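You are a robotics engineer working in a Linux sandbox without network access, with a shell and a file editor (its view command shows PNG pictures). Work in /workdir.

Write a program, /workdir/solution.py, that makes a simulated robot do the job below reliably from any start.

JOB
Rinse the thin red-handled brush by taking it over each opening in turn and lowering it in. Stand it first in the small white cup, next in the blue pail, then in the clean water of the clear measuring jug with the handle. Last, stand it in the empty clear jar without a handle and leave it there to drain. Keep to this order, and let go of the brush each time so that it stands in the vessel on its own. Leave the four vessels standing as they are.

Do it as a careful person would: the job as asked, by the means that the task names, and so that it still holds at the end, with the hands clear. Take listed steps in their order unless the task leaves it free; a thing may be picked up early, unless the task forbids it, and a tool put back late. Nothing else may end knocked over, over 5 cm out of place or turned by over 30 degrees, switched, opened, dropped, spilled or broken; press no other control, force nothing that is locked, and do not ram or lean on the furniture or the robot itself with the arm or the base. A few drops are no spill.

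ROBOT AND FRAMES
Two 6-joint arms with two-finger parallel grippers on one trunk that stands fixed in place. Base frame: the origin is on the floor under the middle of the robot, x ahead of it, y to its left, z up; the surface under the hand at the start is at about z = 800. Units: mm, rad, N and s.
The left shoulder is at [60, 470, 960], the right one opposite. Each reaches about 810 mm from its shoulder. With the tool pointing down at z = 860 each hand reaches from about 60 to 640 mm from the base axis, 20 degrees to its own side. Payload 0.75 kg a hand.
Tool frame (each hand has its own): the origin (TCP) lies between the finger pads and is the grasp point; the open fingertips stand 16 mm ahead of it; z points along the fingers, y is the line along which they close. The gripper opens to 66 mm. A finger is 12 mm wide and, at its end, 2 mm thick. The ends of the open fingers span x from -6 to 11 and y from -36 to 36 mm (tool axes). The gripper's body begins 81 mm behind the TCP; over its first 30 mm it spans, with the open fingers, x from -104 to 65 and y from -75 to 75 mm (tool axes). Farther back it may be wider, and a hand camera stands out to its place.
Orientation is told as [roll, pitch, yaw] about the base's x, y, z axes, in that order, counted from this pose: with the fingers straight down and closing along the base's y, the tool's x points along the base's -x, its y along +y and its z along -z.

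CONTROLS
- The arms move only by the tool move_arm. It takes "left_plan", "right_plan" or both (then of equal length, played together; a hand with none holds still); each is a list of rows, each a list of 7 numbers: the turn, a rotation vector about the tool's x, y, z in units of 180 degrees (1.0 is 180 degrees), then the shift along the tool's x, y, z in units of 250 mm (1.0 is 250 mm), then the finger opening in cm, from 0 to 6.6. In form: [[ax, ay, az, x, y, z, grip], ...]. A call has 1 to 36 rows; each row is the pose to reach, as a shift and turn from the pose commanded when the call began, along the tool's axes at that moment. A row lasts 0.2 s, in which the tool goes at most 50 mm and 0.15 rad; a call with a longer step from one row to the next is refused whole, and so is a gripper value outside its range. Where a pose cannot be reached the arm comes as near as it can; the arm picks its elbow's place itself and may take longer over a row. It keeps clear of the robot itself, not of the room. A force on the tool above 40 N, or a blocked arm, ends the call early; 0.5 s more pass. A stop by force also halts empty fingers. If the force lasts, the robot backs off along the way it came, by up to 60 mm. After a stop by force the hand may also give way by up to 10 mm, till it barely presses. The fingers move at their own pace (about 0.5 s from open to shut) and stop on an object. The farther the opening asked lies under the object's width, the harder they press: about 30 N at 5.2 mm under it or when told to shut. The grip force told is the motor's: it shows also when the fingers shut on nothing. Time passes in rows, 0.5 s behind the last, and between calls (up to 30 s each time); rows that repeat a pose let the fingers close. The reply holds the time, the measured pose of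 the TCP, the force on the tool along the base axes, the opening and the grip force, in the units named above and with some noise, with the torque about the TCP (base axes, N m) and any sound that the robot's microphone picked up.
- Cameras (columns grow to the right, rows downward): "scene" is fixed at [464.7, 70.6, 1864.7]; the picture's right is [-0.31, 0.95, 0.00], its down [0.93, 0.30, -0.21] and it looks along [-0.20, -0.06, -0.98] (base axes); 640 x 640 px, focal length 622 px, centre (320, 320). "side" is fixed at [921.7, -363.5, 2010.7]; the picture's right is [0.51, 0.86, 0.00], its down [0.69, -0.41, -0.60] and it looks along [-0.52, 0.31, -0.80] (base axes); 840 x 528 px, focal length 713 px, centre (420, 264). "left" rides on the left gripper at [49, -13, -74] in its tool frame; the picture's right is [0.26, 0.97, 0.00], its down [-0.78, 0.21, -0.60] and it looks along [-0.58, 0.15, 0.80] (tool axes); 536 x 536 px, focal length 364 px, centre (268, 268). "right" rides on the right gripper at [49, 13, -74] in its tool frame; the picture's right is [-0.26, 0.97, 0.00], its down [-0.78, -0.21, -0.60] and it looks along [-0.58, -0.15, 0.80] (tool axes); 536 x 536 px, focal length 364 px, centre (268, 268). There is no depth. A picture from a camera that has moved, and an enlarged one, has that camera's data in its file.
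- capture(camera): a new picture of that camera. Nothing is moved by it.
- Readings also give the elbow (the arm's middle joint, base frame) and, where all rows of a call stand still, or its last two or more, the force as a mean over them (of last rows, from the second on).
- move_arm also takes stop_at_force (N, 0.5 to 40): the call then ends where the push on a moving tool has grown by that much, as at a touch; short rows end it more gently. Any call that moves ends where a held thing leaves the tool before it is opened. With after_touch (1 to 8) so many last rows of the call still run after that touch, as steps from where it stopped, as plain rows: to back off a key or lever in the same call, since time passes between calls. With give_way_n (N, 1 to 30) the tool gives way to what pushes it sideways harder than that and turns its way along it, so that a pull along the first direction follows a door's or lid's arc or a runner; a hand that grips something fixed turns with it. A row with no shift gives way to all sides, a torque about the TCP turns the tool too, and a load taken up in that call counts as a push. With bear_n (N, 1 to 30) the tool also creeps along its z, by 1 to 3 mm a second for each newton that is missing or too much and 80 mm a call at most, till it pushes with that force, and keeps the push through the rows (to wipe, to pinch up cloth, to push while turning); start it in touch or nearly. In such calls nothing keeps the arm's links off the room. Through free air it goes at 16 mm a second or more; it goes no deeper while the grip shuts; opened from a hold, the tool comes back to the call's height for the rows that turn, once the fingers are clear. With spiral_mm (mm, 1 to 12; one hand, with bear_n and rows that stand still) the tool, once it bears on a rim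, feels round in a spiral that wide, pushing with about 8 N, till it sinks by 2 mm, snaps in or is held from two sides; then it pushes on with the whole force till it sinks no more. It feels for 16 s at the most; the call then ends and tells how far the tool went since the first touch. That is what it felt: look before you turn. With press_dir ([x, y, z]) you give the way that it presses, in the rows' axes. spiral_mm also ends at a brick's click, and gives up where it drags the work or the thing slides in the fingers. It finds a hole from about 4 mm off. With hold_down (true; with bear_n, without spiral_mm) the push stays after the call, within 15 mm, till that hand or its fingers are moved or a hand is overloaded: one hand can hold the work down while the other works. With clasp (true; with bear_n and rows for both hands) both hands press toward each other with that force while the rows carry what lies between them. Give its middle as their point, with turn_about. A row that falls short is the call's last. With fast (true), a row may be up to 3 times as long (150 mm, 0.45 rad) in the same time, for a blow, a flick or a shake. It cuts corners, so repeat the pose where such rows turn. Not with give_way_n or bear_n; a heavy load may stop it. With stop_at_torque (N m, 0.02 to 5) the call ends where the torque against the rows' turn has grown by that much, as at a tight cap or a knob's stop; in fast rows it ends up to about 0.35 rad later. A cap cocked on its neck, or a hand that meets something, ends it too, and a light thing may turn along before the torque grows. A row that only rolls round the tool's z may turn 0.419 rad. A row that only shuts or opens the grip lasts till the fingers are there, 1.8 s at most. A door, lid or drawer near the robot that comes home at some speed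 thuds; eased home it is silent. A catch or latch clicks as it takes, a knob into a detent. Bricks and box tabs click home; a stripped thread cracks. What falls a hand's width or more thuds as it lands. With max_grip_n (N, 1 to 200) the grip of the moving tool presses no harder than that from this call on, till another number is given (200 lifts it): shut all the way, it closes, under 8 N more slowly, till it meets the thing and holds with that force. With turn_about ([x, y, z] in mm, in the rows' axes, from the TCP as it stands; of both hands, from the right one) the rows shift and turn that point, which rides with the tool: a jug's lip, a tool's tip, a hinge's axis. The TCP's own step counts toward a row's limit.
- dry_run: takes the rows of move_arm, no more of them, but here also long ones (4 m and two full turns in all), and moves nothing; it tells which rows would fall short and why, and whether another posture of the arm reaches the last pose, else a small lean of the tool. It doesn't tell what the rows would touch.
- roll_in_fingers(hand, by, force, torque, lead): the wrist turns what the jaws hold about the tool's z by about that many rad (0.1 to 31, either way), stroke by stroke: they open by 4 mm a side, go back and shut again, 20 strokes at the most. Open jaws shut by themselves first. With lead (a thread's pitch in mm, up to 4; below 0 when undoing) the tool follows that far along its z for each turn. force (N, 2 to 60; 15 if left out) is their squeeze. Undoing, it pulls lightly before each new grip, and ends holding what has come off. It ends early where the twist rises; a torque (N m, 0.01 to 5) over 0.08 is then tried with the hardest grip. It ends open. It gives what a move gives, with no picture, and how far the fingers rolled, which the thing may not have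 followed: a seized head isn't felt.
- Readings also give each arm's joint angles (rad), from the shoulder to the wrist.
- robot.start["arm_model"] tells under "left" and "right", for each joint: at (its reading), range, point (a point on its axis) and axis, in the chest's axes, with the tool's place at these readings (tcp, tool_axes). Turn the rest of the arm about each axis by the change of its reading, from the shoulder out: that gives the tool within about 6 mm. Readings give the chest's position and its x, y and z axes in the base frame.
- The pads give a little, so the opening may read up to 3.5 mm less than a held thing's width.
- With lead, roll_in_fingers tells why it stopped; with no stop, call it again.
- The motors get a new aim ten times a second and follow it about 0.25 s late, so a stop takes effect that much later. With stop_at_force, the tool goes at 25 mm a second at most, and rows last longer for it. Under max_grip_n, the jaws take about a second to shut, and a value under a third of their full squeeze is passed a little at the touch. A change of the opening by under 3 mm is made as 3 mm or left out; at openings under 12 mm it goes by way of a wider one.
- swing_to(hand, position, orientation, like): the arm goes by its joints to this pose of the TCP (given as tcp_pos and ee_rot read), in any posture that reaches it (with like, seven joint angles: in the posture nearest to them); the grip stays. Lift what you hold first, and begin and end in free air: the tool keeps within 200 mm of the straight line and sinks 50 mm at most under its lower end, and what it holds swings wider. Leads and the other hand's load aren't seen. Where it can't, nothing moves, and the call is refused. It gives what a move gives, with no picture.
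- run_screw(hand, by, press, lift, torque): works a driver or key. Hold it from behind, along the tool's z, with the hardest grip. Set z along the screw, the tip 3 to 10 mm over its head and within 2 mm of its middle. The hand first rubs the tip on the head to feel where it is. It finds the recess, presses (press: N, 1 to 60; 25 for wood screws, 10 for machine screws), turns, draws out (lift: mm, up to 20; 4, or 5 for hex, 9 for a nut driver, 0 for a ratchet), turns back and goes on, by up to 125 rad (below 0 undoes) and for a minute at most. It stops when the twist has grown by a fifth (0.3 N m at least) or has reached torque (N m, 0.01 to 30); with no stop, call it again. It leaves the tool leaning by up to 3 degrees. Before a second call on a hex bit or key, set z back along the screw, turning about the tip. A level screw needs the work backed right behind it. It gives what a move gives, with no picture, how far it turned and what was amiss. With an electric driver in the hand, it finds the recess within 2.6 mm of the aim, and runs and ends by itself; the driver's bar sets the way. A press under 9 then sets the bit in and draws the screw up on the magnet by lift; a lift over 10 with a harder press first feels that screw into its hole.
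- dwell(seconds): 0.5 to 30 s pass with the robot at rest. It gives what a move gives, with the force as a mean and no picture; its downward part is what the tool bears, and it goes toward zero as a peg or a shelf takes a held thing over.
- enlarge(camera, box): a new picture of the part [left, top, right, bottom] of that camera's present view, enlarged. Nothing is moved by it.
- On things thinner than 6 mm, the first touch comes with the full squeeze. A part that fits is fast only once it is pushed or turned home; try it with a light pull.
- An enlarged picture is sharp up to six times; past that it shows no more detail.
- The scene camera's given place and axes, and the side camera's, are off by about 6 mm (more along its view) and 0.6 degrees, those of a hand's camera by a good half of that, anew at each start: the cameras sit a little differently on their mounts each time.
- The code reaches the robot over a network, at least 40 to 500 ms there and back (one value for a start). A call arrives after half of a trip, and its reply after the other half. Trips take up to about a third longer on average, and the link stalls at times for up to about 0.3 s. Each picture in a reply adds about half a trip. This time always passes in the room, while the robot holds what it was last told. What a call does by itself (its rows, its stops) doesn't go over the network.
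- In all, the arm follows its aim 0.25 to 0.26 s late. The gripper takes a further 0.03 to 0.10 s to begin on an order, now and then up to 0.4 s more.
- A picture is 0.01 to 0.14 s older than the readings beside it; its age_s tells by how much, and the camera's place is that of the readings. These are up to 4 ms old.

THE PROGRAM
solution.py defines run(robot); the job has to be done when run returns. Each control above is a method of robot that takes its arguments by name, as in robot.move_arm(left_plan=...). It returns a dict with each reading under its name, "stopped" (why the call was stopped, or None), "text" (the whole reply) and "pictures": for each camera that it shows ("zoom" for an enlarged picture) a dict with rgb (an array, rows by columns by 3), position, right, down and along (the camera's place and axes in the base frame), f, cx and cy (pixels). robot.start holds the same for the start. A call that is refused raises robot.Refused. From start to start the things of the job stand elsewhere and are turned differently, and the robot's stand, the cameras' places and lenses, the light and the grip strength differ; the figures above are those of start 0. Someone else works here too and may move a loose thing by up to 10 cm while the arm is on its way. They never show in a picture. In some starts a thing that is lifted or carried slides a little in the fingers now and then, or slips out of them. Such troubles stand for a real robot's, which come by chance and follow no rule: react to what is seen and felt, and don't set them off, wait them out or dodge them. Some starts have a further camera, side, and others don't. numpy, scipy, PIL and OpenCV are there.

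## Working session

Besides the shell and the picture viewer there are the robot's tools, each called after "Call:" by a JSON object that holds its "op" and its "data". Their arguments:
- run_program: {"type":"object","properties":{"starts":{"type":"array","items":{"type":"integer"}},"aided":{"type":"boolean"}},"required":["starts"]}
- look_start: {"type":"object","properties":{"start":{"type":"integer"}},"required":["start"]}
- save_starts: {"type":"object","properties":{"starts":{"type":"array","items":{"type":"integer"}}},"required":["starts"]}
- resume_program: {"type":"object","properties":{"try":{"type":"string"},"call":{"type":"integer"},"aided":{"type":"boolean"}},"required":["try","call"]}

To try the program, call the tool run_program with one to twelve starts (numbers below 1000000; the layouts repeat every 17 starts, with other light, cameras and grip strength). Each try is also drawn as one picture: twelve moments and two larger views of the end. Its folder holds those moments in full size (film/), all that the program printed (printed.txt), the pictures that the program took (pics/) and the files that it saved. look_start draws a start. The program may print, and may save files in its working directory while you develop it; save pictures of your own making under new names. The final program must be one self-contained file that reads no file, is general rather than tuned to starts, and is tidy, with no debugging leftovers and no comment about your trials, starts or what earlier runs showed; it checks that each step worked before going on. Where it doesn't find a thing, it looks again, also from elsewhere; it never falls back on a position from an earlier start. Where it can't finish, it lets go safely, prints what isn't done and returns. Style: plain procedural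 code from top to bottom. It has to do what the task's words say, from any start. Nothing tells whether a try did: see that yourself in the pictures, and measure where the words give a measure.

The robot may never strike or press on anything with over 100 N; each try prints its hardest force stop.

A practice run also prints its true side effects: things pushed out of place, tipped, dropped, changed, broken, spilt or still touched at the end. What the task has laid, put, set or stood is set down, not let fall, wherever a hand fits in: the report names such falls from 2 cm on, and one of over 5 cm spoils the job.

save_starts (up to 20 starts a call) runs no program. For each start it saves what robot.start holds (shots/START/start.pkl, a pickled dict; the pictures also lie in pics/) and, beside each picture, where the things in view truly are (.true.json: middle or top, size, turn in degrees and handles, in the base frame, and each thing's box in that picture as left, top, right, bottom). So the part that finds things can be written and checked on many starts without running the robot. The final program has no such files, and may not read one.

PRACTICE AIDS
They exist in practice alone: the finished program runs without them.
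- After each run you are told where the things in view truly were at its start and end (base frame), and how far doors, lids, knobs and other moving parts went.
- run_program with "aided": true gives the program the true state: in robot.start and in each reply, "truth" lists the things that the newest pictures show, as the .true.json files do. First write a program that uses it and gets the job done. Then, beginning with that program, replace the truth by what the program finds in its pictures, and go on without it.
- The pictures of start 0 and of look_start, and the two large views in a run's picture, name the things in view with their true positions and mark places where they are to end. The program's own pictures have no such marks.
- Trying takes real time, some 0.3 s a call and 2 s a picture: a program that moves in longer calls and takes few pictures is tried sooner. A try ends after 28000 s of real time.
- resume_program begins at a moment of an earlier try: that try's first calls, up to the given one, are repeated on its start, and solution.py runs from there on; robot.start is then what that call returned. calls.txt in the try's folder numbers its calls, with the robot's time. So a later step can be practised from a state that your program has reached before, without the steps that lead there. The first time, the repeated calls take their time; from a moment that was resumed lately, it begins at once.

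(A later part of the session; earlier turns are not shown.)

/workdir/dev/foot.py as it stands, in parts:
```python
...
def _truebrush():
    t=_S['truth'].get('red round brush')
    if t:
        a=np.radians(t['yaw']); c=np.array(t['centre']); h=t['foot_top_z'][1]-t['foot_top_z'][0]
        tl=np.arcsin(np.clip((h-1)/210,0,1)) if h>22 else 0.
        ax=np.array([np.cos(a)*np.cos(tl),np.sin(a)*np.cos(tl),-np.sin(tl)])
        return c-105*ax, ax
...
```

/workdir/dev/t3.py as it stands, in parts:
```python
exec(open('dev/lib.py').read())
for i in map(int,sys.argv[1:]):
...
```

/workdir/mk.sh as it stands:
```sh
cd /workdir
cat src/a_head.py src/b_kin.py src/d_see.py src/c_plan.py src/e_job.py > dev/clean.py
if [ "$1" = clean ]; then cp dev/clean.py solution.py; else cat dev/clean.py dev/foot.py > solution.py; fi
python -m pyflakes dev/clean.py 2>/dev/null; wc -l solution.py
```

```bash
cd /workdir; cat runs/008_start0/log.txt; ls runs/008_start0
```

```text
  2   5.1 travel right True q [-0.4  0.1  1.3  0.6  2.  -1.8] err [ 2.1 -0.9 -2.4] margin 2 
  5  11.2 travel left True q [ 0.4  0.1  1.3 -0.6  2.   1.8] err [ 0.8  0.1 -1.4] margin 227 
 10  13.6 LOOK 1 False t7.4 sup [[71, 244, 136, 107], [64, 147, 97, 79], [21, 126, 90, 56]] brush [49, 46, 18] others [64, 81] strain 4
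            right fix [ 1.1 -0.3 -1.1  0.3  2.2 -1.3]
            left fix [-0.9 10.5  4.9  1.2 -0.6 -1.3]
            tip [ 350.6 -113.2  804.7] lean 90 in None ERR butt [ 0.1 -0.3 -0.4] tip [-0.3 -0.3 -0.3] gauge [0.9 2.1] truetip [-120.  -65.    5.]
 10  13.6 plan_pick cup: right station 67 angle -55 roll 0 t1.5
 12  35.9 travel left True q [-0.2 -0.   1.4 -0.6  1.6  1.3] err [-0.6 -1.6 -0.8] margin 154 
 16  37.0 LOOK 2 True t2.3 sup [[71, 242, 130, 108], [60, 150, 99, 75], [32, 99, 52, 31]] brush [50, 46, 29] others [124, 56, 84] strain 1
            left fix [ 0.1 -1.9 -2.7 -0.1 -0.9  0.1]
            tip [ 350.7 -113.6  804.7] lean 90 in None ERR butt [-0.1 -0.6 -0.4] tip [-0.3 -0.6 -0.3] gauge [1. 2.] truetip [-120.  -65.    5.]
 18  44.6 travel right True q [ 0.2  0.1  2.3  0.9  0.8 -2. ] err [-0.7  0.2 -0.1] margin 0 
 22  45.8 LOOK 3 True t2.0 sup [[106, 192, 0, 0], [14, 76, 51, 103], [29, 103, 25, 27]] brush [51, 36, 33] others [120, 54] strain 4
            right fix [-0.5 -3.1  1.3 -0.1 -0.3  0.4]
            tip [ 350.4 -114.1  804.6] lean 90 in None ERR butt [ 0.  -0.6 -0.4] tip [-0.3 -0.6 -0.4] gauge [0.8 1.5] truetip [-120.  -65.    5.]
 23  50.8 slide_to True err [ 1.1  1.2 -0. ] 0.1 deg F [-10.  -4.   5.] 
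 24  52.2 slide_to True err [ 0.5 -0.6  0.8] 0.3 deg F [12.  6. -8.] 
 28  53.4 LOOK 4 True t2.0 sup [[106, 199, 0, 0], [15, 40, 27, 77], [28, 105, 25, 26]] brush [39, 37, 32] others [107, 60, 63] strain 2
            right fix [ 0.  1.  1.  0. -0.  0.]
            tip [ 350.7 -114.5  804.4] lean 90 in None ERR butt [ 0.  -0.8 -0.5] tip [-0.3 -0.8 -0.6] gauge [0.9 1.4] truetip [-120.  -65.    5.]
 29  57.7 slide_to True err [-0.3  0.1  0.6] 0.2 deg F [-10.  -5.   4.] 
 30  59.1 slide_to True err [ 0.6 -0.2  2.8] 0.2 deg F [-18.  -8.  14.] 
 31  60.1 set_fingers right True 8.2 F [-10.  -4.  11.] 
 32  62.0 slide_to True err [ 0.  -0.7 -0.5] 0.4 deg F [ -1.  -1. -10.] 
 33  64.6 slide_to True err [-1.  -1.8  0.1] 0.7 deg F [ -2.   2. -11.] 
 33  64.6 plan_stance cup: [345.   6.  15.] 
 34  69.3 travel right True q [ 0.6  0.1  1.6 -0.2  0.9 -2.4] err [-1.   0.6 -1.8] margin 0 
 38  70.5 LOOK 5 True t1.6 sup [[98, 212, 0, 0], [29, 72, 0, 6], [28, 138, 9, 0]] brush [37, 22, 21] others [73] strain 5
            right fix [ 1.9  1.3  2.3 -0.  -0.8 -0.6] held [ 60.9  -0.3 -25.1] -55 tipshift [1.5 0.7 2.3] w 8.2
            tip [ 441.3 -229.6  907.9] lean 26 in None ERR butt [ 3.9 -0.6 -2.6] tip [-3.8 -0.1  0.9] gauge [0.8 1.1] truetip [ 10.3   2.4 107. ]
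 39  74.2 slide_to True err [-0.7 -1.5 -6.9] 1.3 deg F [14.  9.  2.] 
 40  77.7 slide_to True err [-0.8 -1.1 -0.6] 0.5 deg F [4. 1. 7.] 
 44  78.8 LOOK 6 True t2.0 sup [[72, 156, 0, 0], [23, 24, 0, 0], [30, 127, 14, 0]] brush [35, 16, 32] others [83] strain 1
            right fix [-0.2 -0.8  0.6  0.  -0.3  0.2] held [ 60.6  -0.1 -24.6] -55 tipshift [-0.8 -1.  -0.1] w 8.2
            tip [ 422.4 -230.8  825.8] lean 27 in None ERR butt [ 5.  -0.4 -2.4] tip [-4.4  1.7  2.3] gauge [0.9 1.2] truetip [-8.2 -0.7 23.5]
 45  83.5 slide_to True err [ 1.2 -0.6  1.6] 0.4 deg F [5. 1. 7.] 
 49  84.7 LOOK 7 True t2.5 sup [[63, 150, 0, 0], [23, 18, 0, 0], [31, 133, 15, 0]] brush [33, 18, 27] others [77] strain 1
            right fix [ 0.4  0.   0.6 -0.  -0.1  0. ] held [ 60.9   0.1 -24.2] -55 tipshift [-1.2  1.1 -1.7] w 8.2
            tip [ 422.2 -229.3  804. ] lean 27 in cup ERR butt [ 4.9 -0.  -1.5] tip [-2.5  0.   2. ] gauge [0.7 1.4] truetip [-10.    2.3   2. ]
 51  91.2 slide_to True err [-0.   1.5  1.2] 0.2 deg F [ 4.  1. -6.] 
 56  95.0 LOOK 8 False t2.4 sup [[88, 150, 0, 0], [55, 38, 0, 4], [30, 133, 15, 0]] brush [47, 34, 27] others [71, 108] strain 4
            right fix [-1.1  0.1 -1.1 -0.   0.  -0.4]
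            tip [ 414.3 -226.1  804.1] lean 35 in cup ERR butt [ 3.6 -0.3 -1.9] tip [-3.8  0.5  3.1] gauge [1.2 1.7] truetip [-17.1   4.8   1. ]
 56  95.0 transfer =========== cup True t26.0
 56  95.0 plan_pick pail: right station 55 angle 55 roll 180 t1.7
 58 107.7 travel left True q [ 0.2 -0.   1.4 -0.6  1.9  1.6] err [-0.7  1.2  0.7] margin 151 
 62 108.9 LOOK 9 True t2.3 sup [[70, 243, 137, 109], [56, 42, 0, 2], [17, 128, 98, 60]] brush [45, 36, 24] others [103, 103] strain 3 MOVED jug [ 1.5 -4.3]
            left fix [-0.3  0.7 -2.3 -0.2  0.3 -0.1]
            tip [ 414.1 -225.9  803.9] lean 35 in cup ERR butt [ 3.2 -0.5 -2.1] tip [-4.1  0.6  2.9] gauge [1.2 1.7] truetip [-17.1   4.8   1. ]
 65 119.9 travel right True q [ 0.6  0.2  1.5 -0.3  1.2  0.9] err [ 0.  -0.3 -1.3] margin 5 
 69 121.1 LOOK 10 True t2.4 sup [[81, 156, 0, 0], [0, 0, 0, 0], [22, 161, 56, 14]] brush [21, 37, 25] others [34, 84] strain 7 MOVED jug [-0.6  3.5] MOVED jar [-1.   2.7]
            right fix [ 0.9 -0.3  0.2 -0.2 -0.3  0.1]
            tip [ 414.9 -226.6  803.7] lean 35 in cup ERR butt [ 3.9 -0.3 -2.1] tip [-3.1  0.7  2.7] gauge [1.1 0.9] truetip [-17.1   4.8   1. ]
 70 126.6 slide_to True err [-0.8  0.5  0.2] 0.3 deg F [4. 2. 7.] 
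 74 127.8 LOOK 11 True t2.4 sup [[74, 156, 0, 0], [0, 0, 0, 0], [21, 147, 61, 17]] brush [22, 35, 22] others [36, 79] strain 0
            right fix [-0.  -0.2 -0.2 -0.   0.1 -0. ]
            tip [ 413.4 -226.1  804.7] lean 36 in cup ERR butt [ 3.8 -0.2 -2.2] tip [-4.5  1.4  3.7] gauge [1.  0.8] truetip [-17.1   4.8   1. ]
 75 132.4 slide_to True err [-0.7 -0.5 -0.9] 0.3 deg F [0. 1. 6.] 
 76 133.5 set_fingers right True 7.8 F [-5. -1.  3.] 
 77 135.5 slide_to True err [-1.3  0.7 -2.2] 0.3 deg F [-2. -2. -9.] 
 78 138.6 slide_to True err [ 0.2 -1.4 -0.9] 0.4 deg F [-17. -10.  -9.] 
 78 138.6 plan_stance pail: [150.  18. 150.] 
 80 145.2 travel right True q [ 1.   0.5  1.   0.1  1.3 -1.4] err [ 1.6  0.6 -1.3] margin 6 
 84 146.3 LOOK 12 True t2.4 sup [[90, 227, 105, 49], [0, 0, 109, 42], [21, 133, 67, 43]] brush [22, 33, 29] others [79] strain 9
            right fix [-0.6  2.9 -3.9 -0.5  0.8 -0.1] held [-45.7   0.2 -24. ] 56 tipshift [-1.4  0.6 -4.7] w 7.8
            tip [468.2 -48.  948.4] lean 47 in None ERR butt [-2.7  3.1 -5.7] tip [ 4.9 -3.4  4.4] gauge [1.2 1.8] truetip [ -7.9   3.7 144. ]
 85 151.0 slide_to True err [-0.3 -0.8 -1. ] 0.3 deg F [16. 24.  9.] 
 86 155.7 slide_to True err [0.2 1.6 3.7] 0.5 deg F [1. 3. 6.] 
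 90 156.8 LOOK 13 True t2.2 sup [[95, 214, 83, 18], [0, 38, 34, 28], [9, 124, 66, 26]] brush [21, 31, 31] others [82] strain 2
            right fix [-1.   0.6 -1.3  0.3  0.2  0.1] held [-44.    0.2 -24.6] 56 tipshift [0.7 0.2 1. ] w 7.8
            tip [514.1 -70.  827.4] lean 46 in None ERR butt [-2.3  1.9 -5.4] tip [ 5.4 -2.7  3.4] gauge [1.3 2.3] truetip [ 37.4 -19.6  24. ]
 91 161.7 slide_to True err [-1.3  0.   0.6] 0.2 deg F [-10. -10.   1.] 
 95 163.0 LOOK 14 True t3.0 sup [[96, 211, 79, 10], [0, 28, 2, 8], [7, 110, 78, 21]] brush [14, 29, 23] others [60] strain 1
            right fix [-0.3  0.   0.3  0.2 -0.   0.1] held [-44.1   0.8 -22.5] 57 tipshift [ 3.7 -1.5 -3.7] w 7.8
            tip [524.9 -79.9 804.6] lean 49 in pail ERR butt [-2.9  1.1 -6.6] tip [ 6.1 -4.6  4.6] gauge [1.1 2.4] truetip [ 47.6 -27.7   0. ]
 97 169.9 slide_to True err [ 0.9  0.3 -0.8] 0.4 deg F [15. 17.  1.] 
102 173.7 LOOK 15 True t2.4 sup [[99, 223, 76, 8], [0, 65, 36, 61], [16, 141, 78, 22]] brush [27, 28, 22] others [70, 71] strain 1
            right fix [-0.3 -0.5 -0.1 -0.1 -0.1 -0.1]
            tip [531.5 -82.5 805.7] lean 53 in pail ERR butt [-3.2  2.4 -5.3] tip [ 3.6 -3.3  5.7] gauge [0.9 2.6] truetip [ 57.  -31.8   0. ]
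102 173.7 transfer =========== pail True t24.6
102 173.7 plan_pick jug: left station 75 angle 35 roll 180 t1.4
104 186.9 travel right True q [-0.3  0.   1.3  0.6  1.9 -1.8] err [-2.6  0.2  2. ] margin 2 
108 188.1 LOOK 16 True t2.6 sup [[66, 260, 130, 112], [62, 149, 94, 67], [25, 128, 102, 58]] brush [24, 19, 17] others [60, 51] strain 8 MOVED jar [-0.5 -3. ]
            right fix [ 3.1 -0.2  2.1  0.5  1.1  0.4]
            tip [533.9 -83.1 805.6] lean 54 in pail ERR butt [-1.6  0.3 -5.6] tip [ 6.1 -4.2  5.6] gauge [0.8 2.8] truetip [ 57.  -31.8   0. ]
111 198.7 travel left True q [-1.   0.8  0.7  0.1  1.3  2.6] err [ 3.3 -0.9 -3.8] margin 2 
115 199.8 LOOK 17 True t2.1 sup [[103, 206, 100, 23], [69, 99, 60, 48], [0, 63, 1, 2]] brush [18, 24, 23] others [66, 66] strain 4
            left fix [-0.9 -3.1  3.1 -1.6 -0.5  0.4]
            tip [532.1 -83.  805.7] lean 53 in pail ERR butt [-2.5  2.1 -5.2] tip [ 4.3 -3.6  5.7] gauge [0.9 2.4] truetip [ 57.  -31.8   0. ]
116 205.0 slide_to True err [-1.8  0.7 -0.4] 0.5 deg F [-2.  3.  4.] 
117 206.5 slide_to True err [-1.   1.5 -2.9] 0.5 deg F [-4.  4.  3.] 
118 207.9 slide_to True err [ 0.5  0.9 -1.9] 0.4 deg F [-12.  18.  -3.] 
122 209.1 LOOK 18 True t3.1 sup [[102, 199, 101, 26], [67, 104, 60, 47], [0, 28, 0, 1]] brush [11, 8, 32] others [21, 47, 49, 11] strain 2
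            left fix [-0.3 -0.5  0.7 -0.1  0.1  0. ]
            tip [531.5 -82.4 805.7] lean 54 in pail ERR butt [-3.4  3.2 -5.6] tip [ 3.5 -2.8  5.7] gauge [1.  2.2] truetip [ 57.  -31.8   0. ]
123 214.5 slide_to True err [0.1 0.6 0.9] 0.3 deg F [ 2. -5.  6.] 
124 215.6 set_fingers left True 8.5 F [-8. 12.  1.] 
125 217.6 slide_to True err [ 0.1  0.9 -4.5] 0.5 deg F [-0. -0. -7.] 
126 221.1 slide_to True err [ 0.9 -0.8  1.7] 0.2 deg F [ 12. -18.   3.] 
126 221.1 plan_stance jug: [180.  32. 225.] 
127 224.8 travel left True q [-0.6  0.4  0.9 -0.4  1.7  1.8] err [ 0.5 -0.8  4.2] margin 1 
131 225.9 LOOK 19 True t2.0 sup [[0, 120, 101, 77], [0, 95, 77, 64], [32, 110, 4, 47]] brush [15, 28, 37] others [74] strain 6
            left fix [ 3.9  1.1  0.5  1.3  0.1 -0.5] held [-42.    0.3 -51. ] 35 tipshift [-0.6  0.8  0.4] w 8.5
            tip [486.1 154.6 987.1] lean 24 in None ERR butt [-4.5  1.4 -4.3] tip [6.2 1.3 0.1] gauge [1.2 2.3] truetip [ -1.4   1.  187. ]
132 230.0 slide_to True err [-1.3  1.9  0.8] 0.3 deg F [ 20. -14.  10.] 
134 235.8 slide_to True err [1.4 0.4 0.3] 0.3 deg F [ 2. -1.  6.] 
138 237.0 LOOK 20 True t2.1 sup [[0, 111, 101, 64], [0, 89, 67, 72], [0, 65, 42, 22]] brush [19, 28, 33] others [80] strain 3
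            left fix [ 0.2 -0.8 -0.3  0.4 -0.3 -0.4] held [-42.5   0.3 -52.4] 35 tipshift [-1.9 -0.3 -0.4] w 8.5
            tip [514.9 152.6 826.4] lean 23 in None ERR butt [-5.   0.5 -2.9] tip [6.2 0.6 1.4] gauge [1.7 2.9] truetip [27. -1. 25.]
139 241.7 slide_to True err [-0.6 -1.2  0.9] 0.3 deg F [-0.  0.  7.] 
143 242.8 LOOK 21 True t2.2 sup [[0, 115, 102, 56], [0, 96, 64, 62], [0, 45, 38, 19]] brush [20, 23, 35] others [80] strain 1
            left fix [ 0.5  0.1  0.1 -0.1  0.  -0.2] held [-43.4   0.1 -51.9] 36 tipshift [ 0.8  0.3 -0.6] w 8.5
            tip [520.9 151.6 802.9] lean 23 in jug ERR butt [-6.3  0.4 -3.4] tip [7.2 0.3 1.9] gauge [1.8 3.3] truetip [32. -2.  1.]
145 248.9 slide_to True err [-0.7  1.1 -3.1] 0.4 deg F [ 2. -3. -8.] 
150 252.7 LOOK 22 False t2.3 sup [[0, 115, 124, 59], [0, 97, 70, 62], [1, 94, 42, 25]] brush [45, 26, 39] others [39, 61] strain 3
            left fix [ 0.5 -0.1 -1.4 -0.2  0.1 -0.1]
            tip [529.  150.6 801.9] lean 35 in jug ERR butt [-4.2 -0.  -5.7] tip [ 5.3 -0.5  0.4] gauge [1.9 3.3] truetip [41.8 -2.2  1.5]
150 252.7 transfer =========== jug True t21.5
150 252.7 plan_pick jar: left station 20 angle 15 roll 255 t1.7
152 260.4 travel right True q [ 0.1 -0.1  1.4  0.5  1.7 -1.4] err [-0.9 -0.6 -0.4] margin 239 
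156 261.5 LOOK 23 True t1.8 sup [[70, 241, 105, 107], [28, 132, 88, 59], [0, 97, 35, 26]] brush [40, 23, 38] others [94, 92] strain 2
            right fix [-0.  -0.3  2.2 -0.6  0.1 -0.1]
            tip [528.7 150.2 801.1] lean 34 in jug ERR butt [-4.1 -0.2 -6.1] tip [ 4.8 -1.2 -0.4] gauge [2.1 3.6] truetip [41.8 -2.2  1.5]
158 267.5 travel left True q [-0.9  0.   1.8  0.3  0.9  0.8] err [-0.8  0.3 -0.4] margin 2 
162 268.6 LOOK 24 True t1.7 sup [[0, 133, 167, 60], [0, 100, 80, 49], [31, 115, 38, 11]] brush [48, 27, 20] others [91, 90] strain 2
            left fix [-2.7  1.5  2.3  0.3 -0.8 -0.5]
            tip [529.  150.3 801.2] lean 34 in jug ERR butt [-3.9 -0.  -6.1] tip [ 5.2 -0.7 -0.3] gauge [2.  3.2] truetip [41.8 -2.2  1.5]
163 273.4 slide_to True err [-0.9  0.7  1.6] 0.5 deg F [-9.  9. -1.] 
164 274.8 slide_to True err [-0.3 -1.   0.2] 0.3 deg F [-10.  10.  -4.] 
168 275.9 LOOK 25 True t2.0 sup [[0, 134, 158, 50], [0, 94, 77, 57], [19, 103, 37, 2]] brush [34, 25, 26] others [82, 73] strain 2
            left fix [-0.3 -0.8  0.1 -0.1 -0.3  0.1]
            tip [529.8 150.2 802. ] lean 35 in jug ERR butt [-4.6  0.1 -6.2] tip [ 5.7 -0.9  0.5] gauge [2.3 3.3] truetip [41.8 -2.2  1.5]
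169 280.4 slide_to True err [-1.   1.4 -1.8] 0.3 deg F [-1. -1.  6.] 
170 281.9 slide_to True err [-0.2  1.2 -2.1] 0.3 deg F [-7.  8. -0.] 
171 283.5 slide_to True err [-0.2 -2.1  3.2] 0.5 deg F [ 4. -4. -6.] 
172 284.6 set_fingers left True 5.8 F [ 5. -5.  0.] 
173 286.2 slide_to True err [ 0.1 -0.5 -1.3] 0.5 deg F [ 1. -3. -8.] 
175 292.1 slide_to True err [-1.   0.7  0.4] 0.2 deg F [ 2. -2. -8.] 
175 292.1 plan_stance jar: [135.  18.   0.] 
176 296.0 travel left True q [-0.9 -0.4  1.6  0.1  1.4 -0.2] err [-2.   0.7 -1.9] margin 10 
180 297.2 LOOK 26 True t2.2 sup [[0, 3, 94, 93], [0, 102, 97, 61], [44, 104, 75, 8]] brush [44, 36, 24] others [103] strain 4
            left fix [-3.7  0.6 -3.2 -0.  -0.3  1.1] held [-4.6  2.1 -9.7] 16 tipshift [ 0.1 -1.4 -0.2] w 5.8
            tip [ 306.5  175.3 1002.9] lean 18 in None ERR butt [-1.4  4.9 -0.8] tip [ 4.9 -4.2  2.4] gauge [1.3 2.2] truetip [ -9.7   8.3 200.5]
181 301.4 slide_to True err [ 0.1 -0.7  1.6] 0.4 deg F [-2.  5. -4.] 
183 307.7 slide_to True err [ 0.7 -0.9  1.4] 0.4 deg F [-0.  0.  8.] 
187 308.8 LOOK 27 True t1.8 sup [[0, 20, 85, 85], [0, 52, 91, 60], [31, 66, 62, 27]] brush [33, 23, 17] others [56] strain 6
            left fix [ 2.8 -3.9  2.2  0.5  0.3 -0.8] held [ 0.   1.1 -9.5] 16 tipshift [4.6 1.4 0.3] w 5.8
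            tip [332.7 147.6 825.7] lean 19 in None ERR butt [-1.7  2.1 -1.8] tip [ 3.2 -2.1  0.2] gauge [1.6 1.8] truetip [ 17.9 -21.1  25.5]
188 313.3 slide_to True err [-0.8 -0.6  1.5] 0.3 deg F [-0. -2. 10.] 
192 314.4 LOOK 28 True t2.1 sup [[0, 15, 84, 85], [0, 69, 91, 74], [30, 94, 60, 30]] brush [33, 18, 14] others [64] strain 2
            left fix [ 0.2 -0.6  0.6  0.1  0.1 -0.1] held [ 1.2  0.8 -9.3] 16 tipshift [1.1 0.2 0.3] w 5.8
            tip [335.9 145.4 802.7] lean 19 in jar ERR butt [-2.3  2.8 -2.4] tip [ 3.9 -2.2  0.2] gauge [1.5 2.1] truetip [ 19.5 -22.5   2.5]
194 320.4 slide_to True err [0.8 0.9 3.2] 0.6 deg F [ 4. -2. -9.] 
199 324.2 LOOK 29 False t2.1 sup [[0, 14, 87, 84], [0, 65, 91, 70], [32, 94, 71, 40]] brush [40, 28, 5] others [48, 67] strain 1
            left fix [ 0.1  0.2  1.1  0.1 -0.1  0.2]
            tip [336.3 145.  802.5] lean 24 in jar ERR butt [-1.3  2.6 -3.3] tip [ 3.4 -1.8 -0.5] gauge [1.5 2.3] truetip [ 20.4 -23.4   3. ]
199 324.2 transfer =========== jar True t16.2
201 330.0 travel right True q [-0.4  0.   1.3  0.6  2.  -1.8] err [-1.3  1.4  1.9] margin 242 
203 334.6 travel left True q [ 0.4  0.1  1.3 -0.6  2.   1.7] err [ 0.1 -1.   0.8] margin 6 
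calls.txt
film
film.png
log.txt
look01.jpg
look01.pkl
look02.jpg
look02.pkl
look03.jpg
look03.pkl
look04.jpg
look04.pkl
look05.jpg
look05.pkl
look06.jpg
look06.pkl
look07.jpg
look07.pkl
look08.jpg
look08.pkl
look09.jpg
look09.pkl
look10.jpg
look10.pkl
look11.jpg
look11.pkl
look12.jpg
look12.pkl
look13.jpg
look13.pkl
look14.jpg
look14.pkl
look15.jpg
look15.pkl
look16.jpg
look16.pkl
look17.jpg
look17.pkl
look18.jpg
look18.pkl
look19.jpg
look19.pkl
look20.jpg
look20.pkl
look21.jpg
look21.pkl
look22.jpg
look22.pkl
look23.jpg
look23.pkl
look24.jpg
look24.pkl
look25.jpg
look25.pkl
look26.jpg
look26.pkl
look27.jpg
look27.pkl
look28.jpg
look28.pkl
look29.jpg
look29.pkl
pics
printed.txt
solution.py
```

View /workdir/runs/008_start0/film.png

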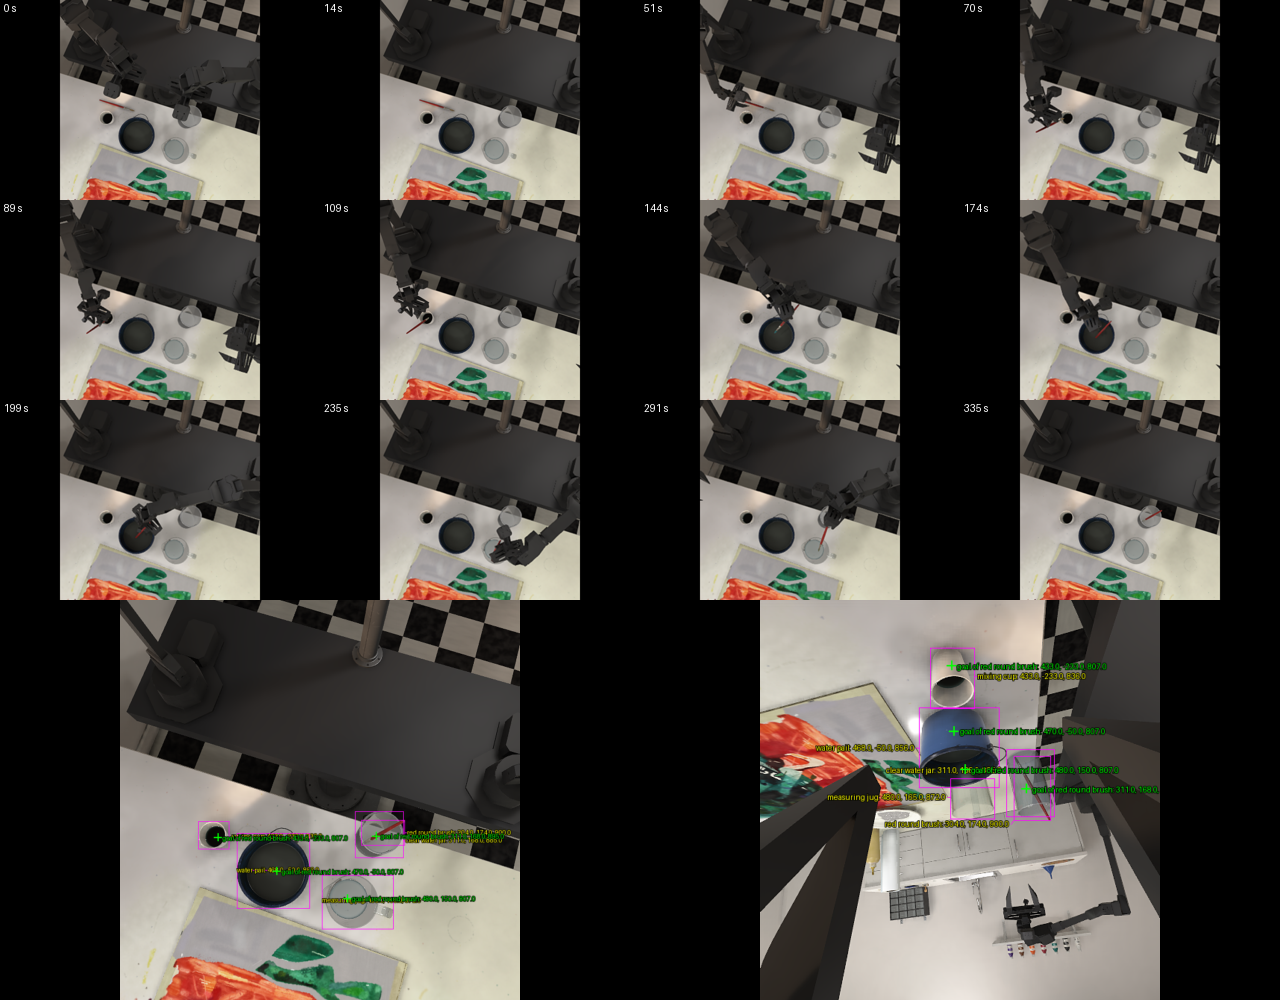

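```bash
cd /workdir; cat > dev/sheet.py <<'E'
import sys,cv2,numpy as np
d=sys.argv[1]; ims=[cv2.imread(f'{d}/look{int(n):02d}.jpg') for n in sys.argv[2:]]
for im,n in zip(ims,sys.argv[2:]): cv2.putText(im,n,(5,25),0,0.9,(0,0,255),2)
cv2.imwrite('/workdir/dev/a.png',np.vstack(ims))
E
python dev/sheet.py runs/008_start0 7 14 18; tail -3 runs/008_start0/calls.txt; cat runs/008_start0/printed.txt; du -sh runs/008_start0; df -h /workdir | tail -1
```

```text
201 330.0 s move_arm
202 331.0 s move_arm
203 334.6 s move_arm
Done: the brush stands in the jar.
85M	runs/008_start0
/dev/vda        252G  2.0G   80G   3% /
```

View /workdir/dev/a.png

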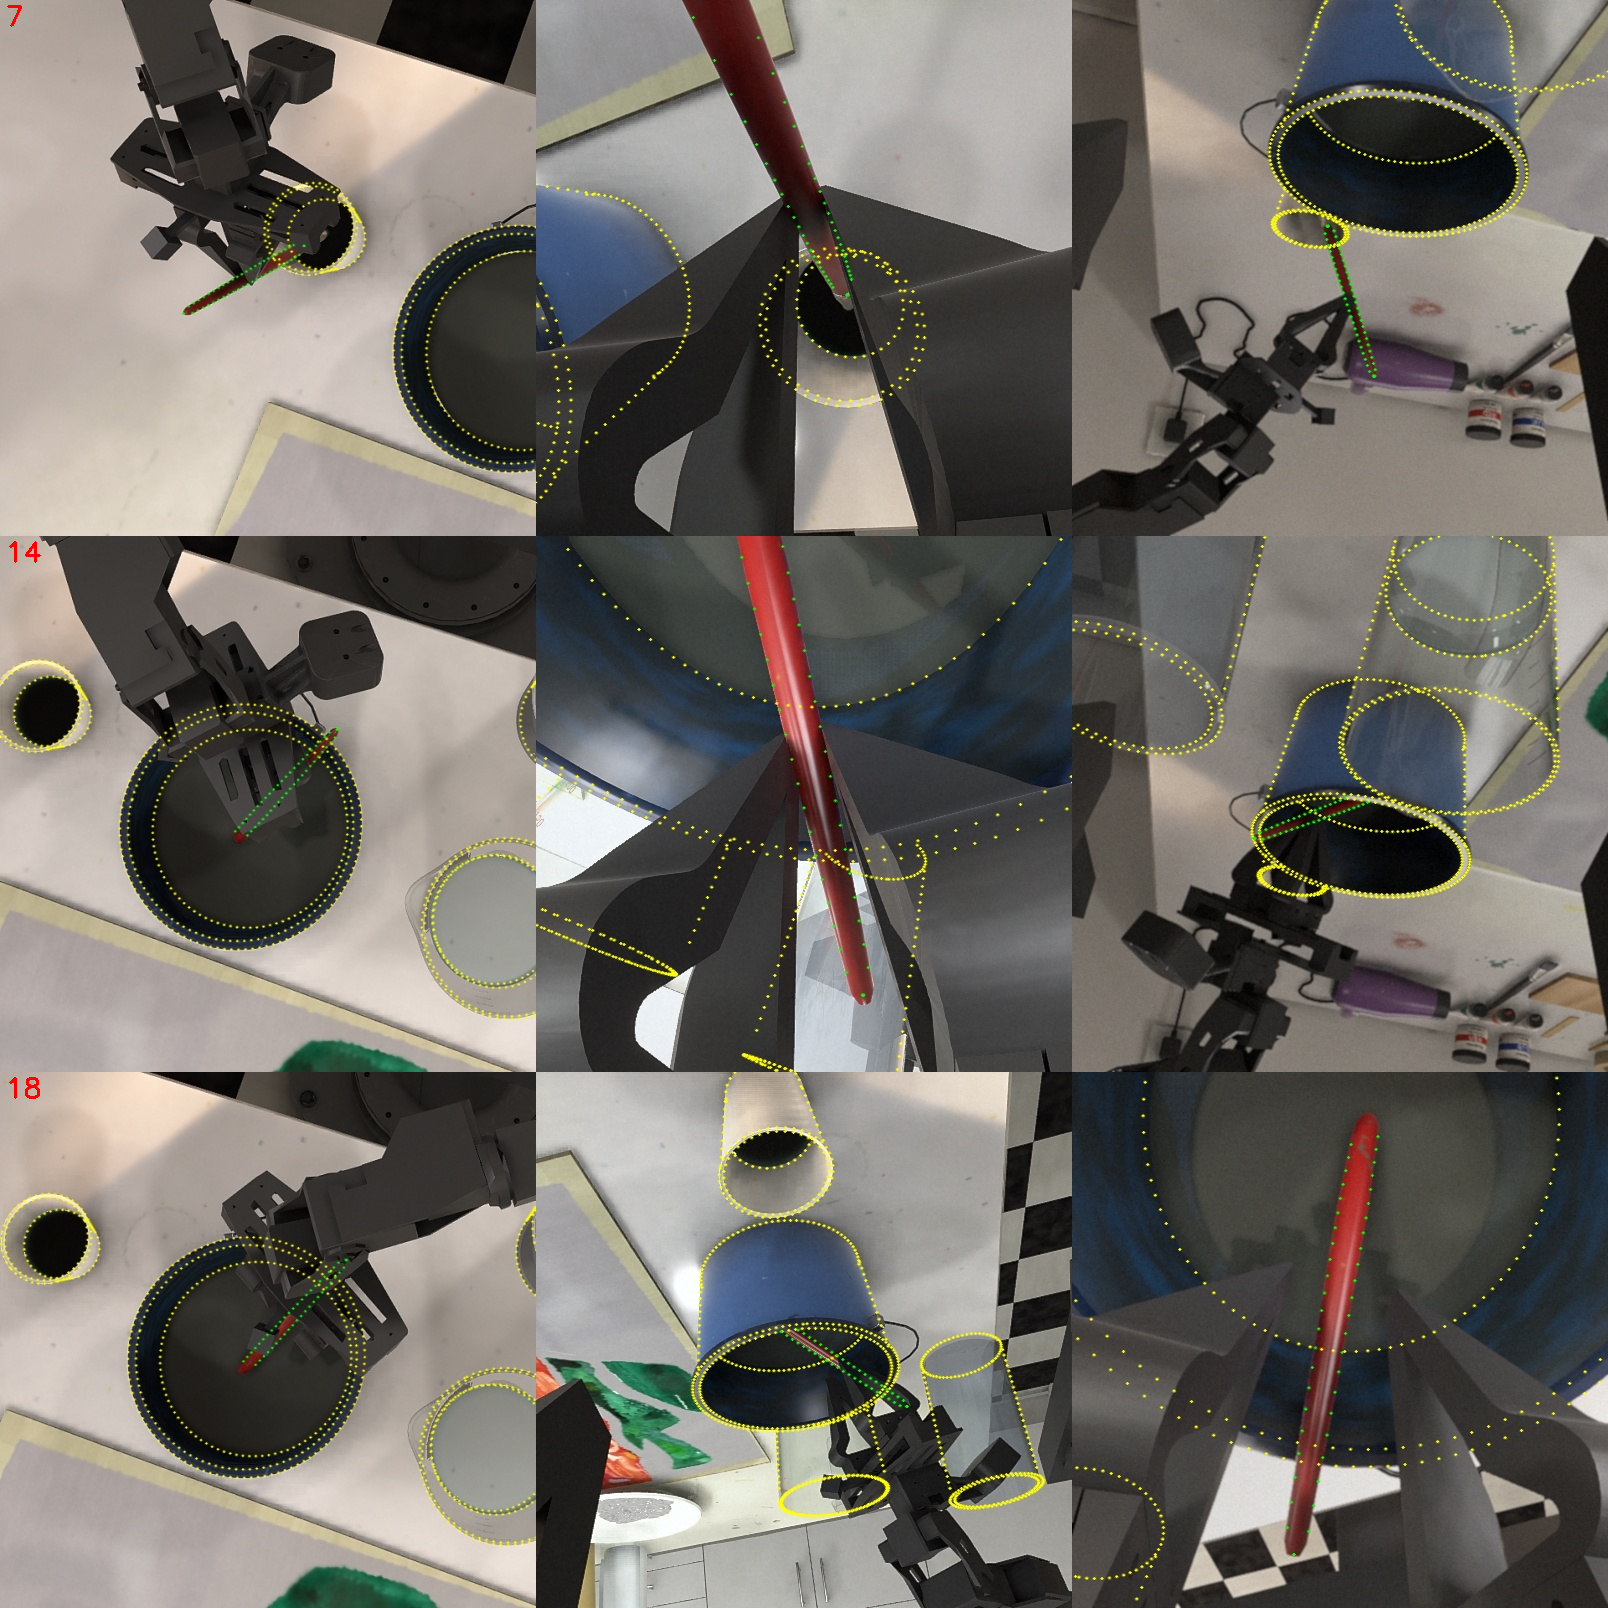

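```bash
cd /workdir; python - <<'E'
s=open('dev/foot.py').read()
s=s.replace("tl=np.arcsin(np.clip((h-1)/210,0,1)) if h>22 else 0.","tl=np.arcsin(np.clip(h/210.24,0,1))-0.048 if h>22 else 0.")
open('dev/foot.py','w').write(s)
s=open('dev/lib.py').read()
s=s.replace("tl=np.arcsin(np.clip((h-1)/210,0,1)) if h>22 else 0.","tl=np.arcsin(np.clip(h/210.24,0,1))-0.048 if h>22 else 0.")
open('dev/lib.py','w').write(s)
E
sh mk.sh
```

```text
1048 solution.py
```

Call:
{"op": "run_program", "data": {"starts": [1,2,3,4,5,6,7,8], "aided": true}}

```text
start 1: the program ran to its end; ended at 951 s after 453 calls; force stops 14, the hardest at 53 N; side effects: none; picture: runs/009_start1/film.png
truly, at the start (base frame, mm): red round brush middle [300.0, -120.0, 805.0], turned 90.0 degrees; mixing cup middle [434.0, -262.0, 836.0], turned 173.0 degrees; water pail middle [418.0, 50.0, 856.0], turned 90.0 degrees; measuring jug middle [419.0, 304.0, 872.0], turned 111.0 degrees; clear water jar middle [259.0, 243.0, 885.0], turned -5.0 degrees; pail's wire loop middle [322.0, 45.0, 898.0], turned to -0.0 degrees (shut 0.0, open 85.0)
truly, at the end (base frame, mm): red round brush middle [300.0, -120.0, 805.0], turned 90.0 degrees; mixing cup middle [434.0, -262.0, 836.0], turned 173.0 degrees; water pail middle [418.0, 50.0, 856.0], turned 90.0 degrees; measuring jug middle [419.0, 304.0, 872.0], turned 111.0 degrees; clear water jar middle [259.0, 243.0, 885.0], turned -5.0 degrees; hair dryer middle [591.0, -620.0, 835.0], turned 0.0 degrees; hair dryer cord middle [384.0, -675.0, 807.0]
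truly, parts that move: pail's wire loop turns from 0 (shut) to 85 (open) degrees: -0 at the start, -0 to -0 on the way, -0 at the end
Not done: the brush has not been stood in the cup, pail, jug, jar

start 2: the program ran to its end; ended at 500 s after 288 calls; force stops 1, the hardest at 40 N; side effects: none; picture: runs/009_start2/film.png
truly, at the start (base frame, mm): red round brush middle [300.0, -220.0, 805.0], turned 90.0 degrees; mixing cup middle [396.0, -194.0, 836.0], turned 15.0 degrees; water pail middle [409.0, -36.0, 856.0], turned -179.0 degrees; measuring jug middle [430.0, 165.0, 872.0], turned 90.0 degrees; clear water jar middle [275.0, 113.0, 885.0], turned -3.0 degrees; pail's wire loop middle [416.0, -132.0, 898.0], turned to -0.0 degrees (shut 0.0, open 85.0)
truly, at the end (base frame, mm): red round brush middle [278.0, 119.0, 899.0], turned -103.0 degrees; mixing cup middle [395.0, -194.0, 836.0], turned 16.0 degrees; water pail middle [409.0, -36.0, 856.0], turned -179.0 degrees; measuring jug middle [430.0, 165.0, 872.0], turned 90.0 degrees; clear water jar middle [275.0, 113.0, 885.0], turned -3.0 degrees; hair dryer middle [591.0, -720.0, 835.0], turned 0.0 degrees; hair dryer cord middle [384.0, -775.0, 807.0]
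truly, parts that move: pail's wire loop turns from 0 (shut) to 85 (open) degrees: -0 at the start, -0 to -0 on the way, -0 at the end
Done: the brush stands in the jar.

start 3: the program ran to its end; ended at 372 s after 198 calls; force stops 0; side effects: none; picture: runs/009_start3/film.png
truly, at the start (base frame, mm): red round brush middle [350.0, -170.0, 805.0], turned 90.0 degrees; mixing cup middle [427.0, -288.0, 836.0], turned 154.0 degrees; water pail middle [468.0, 0.0, 856.0], turned 90.0 degrees; measuring jug middle [418.0, 301.0, 872.0], turned -33.0 degrees; clear water jar middle [330.0, 120.0, 885.0], turned 90.0 degrees; pail's wire loop middle [372.0, -5.0, 898.0], turned to -0.0 degrees (shut 0.0, open 85.0)
truly, at the end (base frame, mm): red round brush middle [326.0, 128.0, 899.0], turned -64.0 degrees; mixing cup middle [426.0, -288.0, 836.0], turned 156.0 degrees; water pail middle [468.0, 0.0, 856.0], turned 90.0 degrees; measuring jug middle [418.0, 301.0, 872.0], turned -33.0 degrees; clear water jar middle [330.0, 120.0, 885.0], turned 90.0 degrees; hair dryer middle [641.0, -670.0, 835.0], turned 0.0 degrees; hair dryer cord middle [434.0, -725.0, 807.0]
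truly, parts that move: pail's wire loop turns from 0 (shut) to 85 (open) degrees: -0 at the start, -0 to -0 on the way, -0 at the end; dryer switch slides from 0 (shut) to 13 (open) mm: 0 at the start, 0 to 0 on the way, 0 at the end
Done: the brush stands in the jar.

start 4: the program ran to its end; ended at 366 s after 200 calls; force stops 0; side effects: none; picture: runs/009_start4/film.png
truly, at the start (base frame, mm): red round brush middle [350.0, -220.0, 805.0], turned 90.0 degrees; mixing cup middle [519.0, -214.0, 836.0], turned -55.0 degrees; water pail middle [468.0, -50.0, 856.0], turned 90.0 degrees; measuring jug middle [449.0, 237.0, 872.0], turned -91.0 degrees; clear water jar middle [306.0, 78.0, 885.0], turned 86.0 degrees; pail's wire loop middle [372.0, -55.0, 898.0], turned to -0.0 degrees (shut 0.0, open 85.0)
truly, at the end (base frame, mm): red round brush middle [301.0, 86.0, 900.0], turned -73.0 degrees; mixing cup middle [519.0, -214.0, 836.0], turned -55.0 degrees; water pail middle [468.0, -50.0, 856.0], turned 90.0 degrees; measuring jug middle [449.0, 237.0, 872.0], turned -90.0 degrees; clear water jar middle [306.0, 78.0, 885.0], turned 86.0 degrees
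truly, parts that move: pail's wire loop turns from 0 (shut) to 85 (open) degrees: -0 at the start, -0 to -0 on the way, -0 at the end
Done: the brush stands in the jar.

start 5: the program ran to its end; ended at 416 s after 204 calls; force stops 0; side effects: none; picture: runs/009_start5/film.png
truly, at the start (base frame, mm): red round brush middle [350.0, -170.0, 805.0], turned 90.0 degrees; mixing cup middle [486.0, -231.0, 836.0], turned -20.0 degrees; water pail middle [468.0, 0.0, 856.0], turned 90.0 degrees; measuring jug middle [460.0, 312.0, 872.0], turned 53.0 degrees; clear water jar middle [330.0, 120.0, 885.0], turned 90.0 degrees; pail's wire loop middle [372.0, -5.0, 898.0], turned to -0.0 degrees (shut 0.0, open 85.0)
truly, at the end (base frame, mm): red round brush middle [325.0, 111.0, 900.0], turned 74.0 degrees; mixing cup middle [486.0, -232.0, 836.0], turned -19.0 degrees; water pail middle [468.0, 0.0, 856.0], turned 90.0 degrees; measuring jug middle [462.0, 314.0, 872.0], turned 53.0 degrees; clear water jar middle [330.0, 120.0, 885.0], turned 90.0 degrees; hair dryer middle [641.0, -670.0, 835.0], turned 0.0 degrees; hair dryer cord middle [434.0, -725.0, 807.0]
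truly, parts that move: pail's wire loop turns from 0 (shut) to 85 (open) degrees: -0 at the start, -0 to -0 on the way, -0 at the end; dryer switch slides from 0 (shut) to 13 (open) mm: 0 at the start, 0 to 0 on the way, 0 at the end
Done: the brush stands in the jar.

start 6: the program ran to its end; ended at 505 s after 242 calls; force stops 1, the hardest at 40 N; side effects: none; picture: runs/009_start6/film.png
truly, at the start (base frame, mm): red round brush middle [400.0, -170.0, 805.0], turned 90.0 degrees; mixing cup middle [573.0, -299.0, 836.0], turned 108.0 degrees; water pail middle [518.0, 0.0, 856.0], turned 90.0 degrees; measuring jug middle [530.0, 215.0, 872.0], turned 90.0 degrees; clear water jar middle [387.0, 196.0, 885.0], turned -75.0 degrees; pail's wire loop middle [422.0, -5.0, 898.0], turned to -0.0 degrees (shut 0.0, open 85.0)
truly, at the end (base frame, mm): red round brush middle [386.0, 188.0, 899.0], turned 78.0 degrees; mixing cup middle [572.0, -297.0, 836.0], turned 109.0 degrees; water pail middle [518.0, 0.0, 856.0], turned 90.0 degrees; measuring jug middle [530.0, 215.0, 872.0], turned 89.0 degrees; clear water jar middle [387.0, 196.0, 885.0], turned -75.0 degrees; hair dryer cord middle [484.0, -725.0, 807.0]
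truly, parts that move: pail's wire loop turns from 0 (shut) to 85 (open) degrees: -0 at the start, -0 to -0 on the way, -0 at the end; dryer switch slides from 0 (shut) to 13 (open) mm: 0 at the start, 0 to 0 on the way, 0 at the end
Done: the brush stands in the jar.

start 7: the program ran to its end; ended at 418 s after 262 calls; force stops 0; side effects: none; picture: runs/009_start7/film.png
truly, at the start (base frame, mm): red round brush middle [350.0, -170.0, 805.0], turned 90.0 degrees; mixing cup middle [414.0, -176.0, 836.0], turned 87.0 degrees; water pail middle [468.0, 0.0, 856.0], turned 90.0 degrees; measuring jug middle [425.0, 319.0, 872.0], turned -77.0 degrees; clear water jar middle [330.0, 120.0, 885.0], turned 90.0 degrees; pail's wire loop middle [372.0, -5.0, 898.0], turned to -0.0 degrees (shut 0.0, open 85.0)
truly, at the end (base frame, mm): red round brush middle [336.0, 127.0, 899.0], turned -109.0 degrees; mixing cup middle [416.0, -176.0, 836.0], turned 87.0 degrees; water pail middle [468.0, 0.0, 856.0], turned 90.0 degrees; measuring jug middle [422.0, 315.0, 872.0], turned -76.0 degrees; clear water jar middle [330.0, 120.0, 885.0], turned 90.0 degrees; hair dryer cord middle [434.0, -725.0, 807.0]
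truly, parts that move: pail's wire loop turns from 0 (shut) to 85 (open) degrees: -0 at the start, -0 to -0 on the way, -0 at the end; dryer switch slides from 0 (shut) to 13 (open) mm: 0 at the start, 0 to 0 on the way, 0 at the end
Done: the brush stands in the jar.

start 8: the program ran to its end; ended at 354 s after 207 calls; force stops 1, the hardest at 47 N; side effects: none; picture: runs/009_start8/film.png
truly, at the start (base frame, mm): red round brush middle [350.0, -170.0, 805.0], turned 90.0 degrees; mixing cup middle [442.0, -247.0, 836.0], turned -141.0 degrees; water pail middle [468.0, 0.0, 856.0], turned 90.0 degrees; measuring jug middle [430.0, 281.0, 872.0], turned 170.0 degrees; clear water jar middle [330.0, 120.0, 885.0], turned 90.0 degrees; pail's wire loop middle [372.0, -5.0, 898.0], turned to -0.0 degrees (shut 0.0, open 85.0)
truly, at the end (base frame, mm): red round brush middle [322.0, 125.0, 900.0], turned -31.0 degrees; mixing cup middle [440.0, -247.0, 836.0], turned -139.0 degrees; water pail middle [468.0, 0.0, 856.0], turned 90.0 degrees; measuring jug middle [430.0, 281.0, 872.0], turned 170.0 degrees; clear water jar middle [330.0, 120.0, 885.0], turned 90.0 degrees; hair dryer middle [641.0, -670.0, 835.0], turned 0.0 degrees; hair dryer cord middle [434.0, -725.0, 807.0]
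truly, parts that move: pail's wire loop turns from 0 (shut) to 85 (open) degrees: -0 at the start, -0 to -0 on the way, -0 at the end; dryer switch slides from 0 (shut) to 13 (open) mm: 0 at the start, 0 to 0 on the way, 0 at the end
Done: the brush stands in the jar.
```

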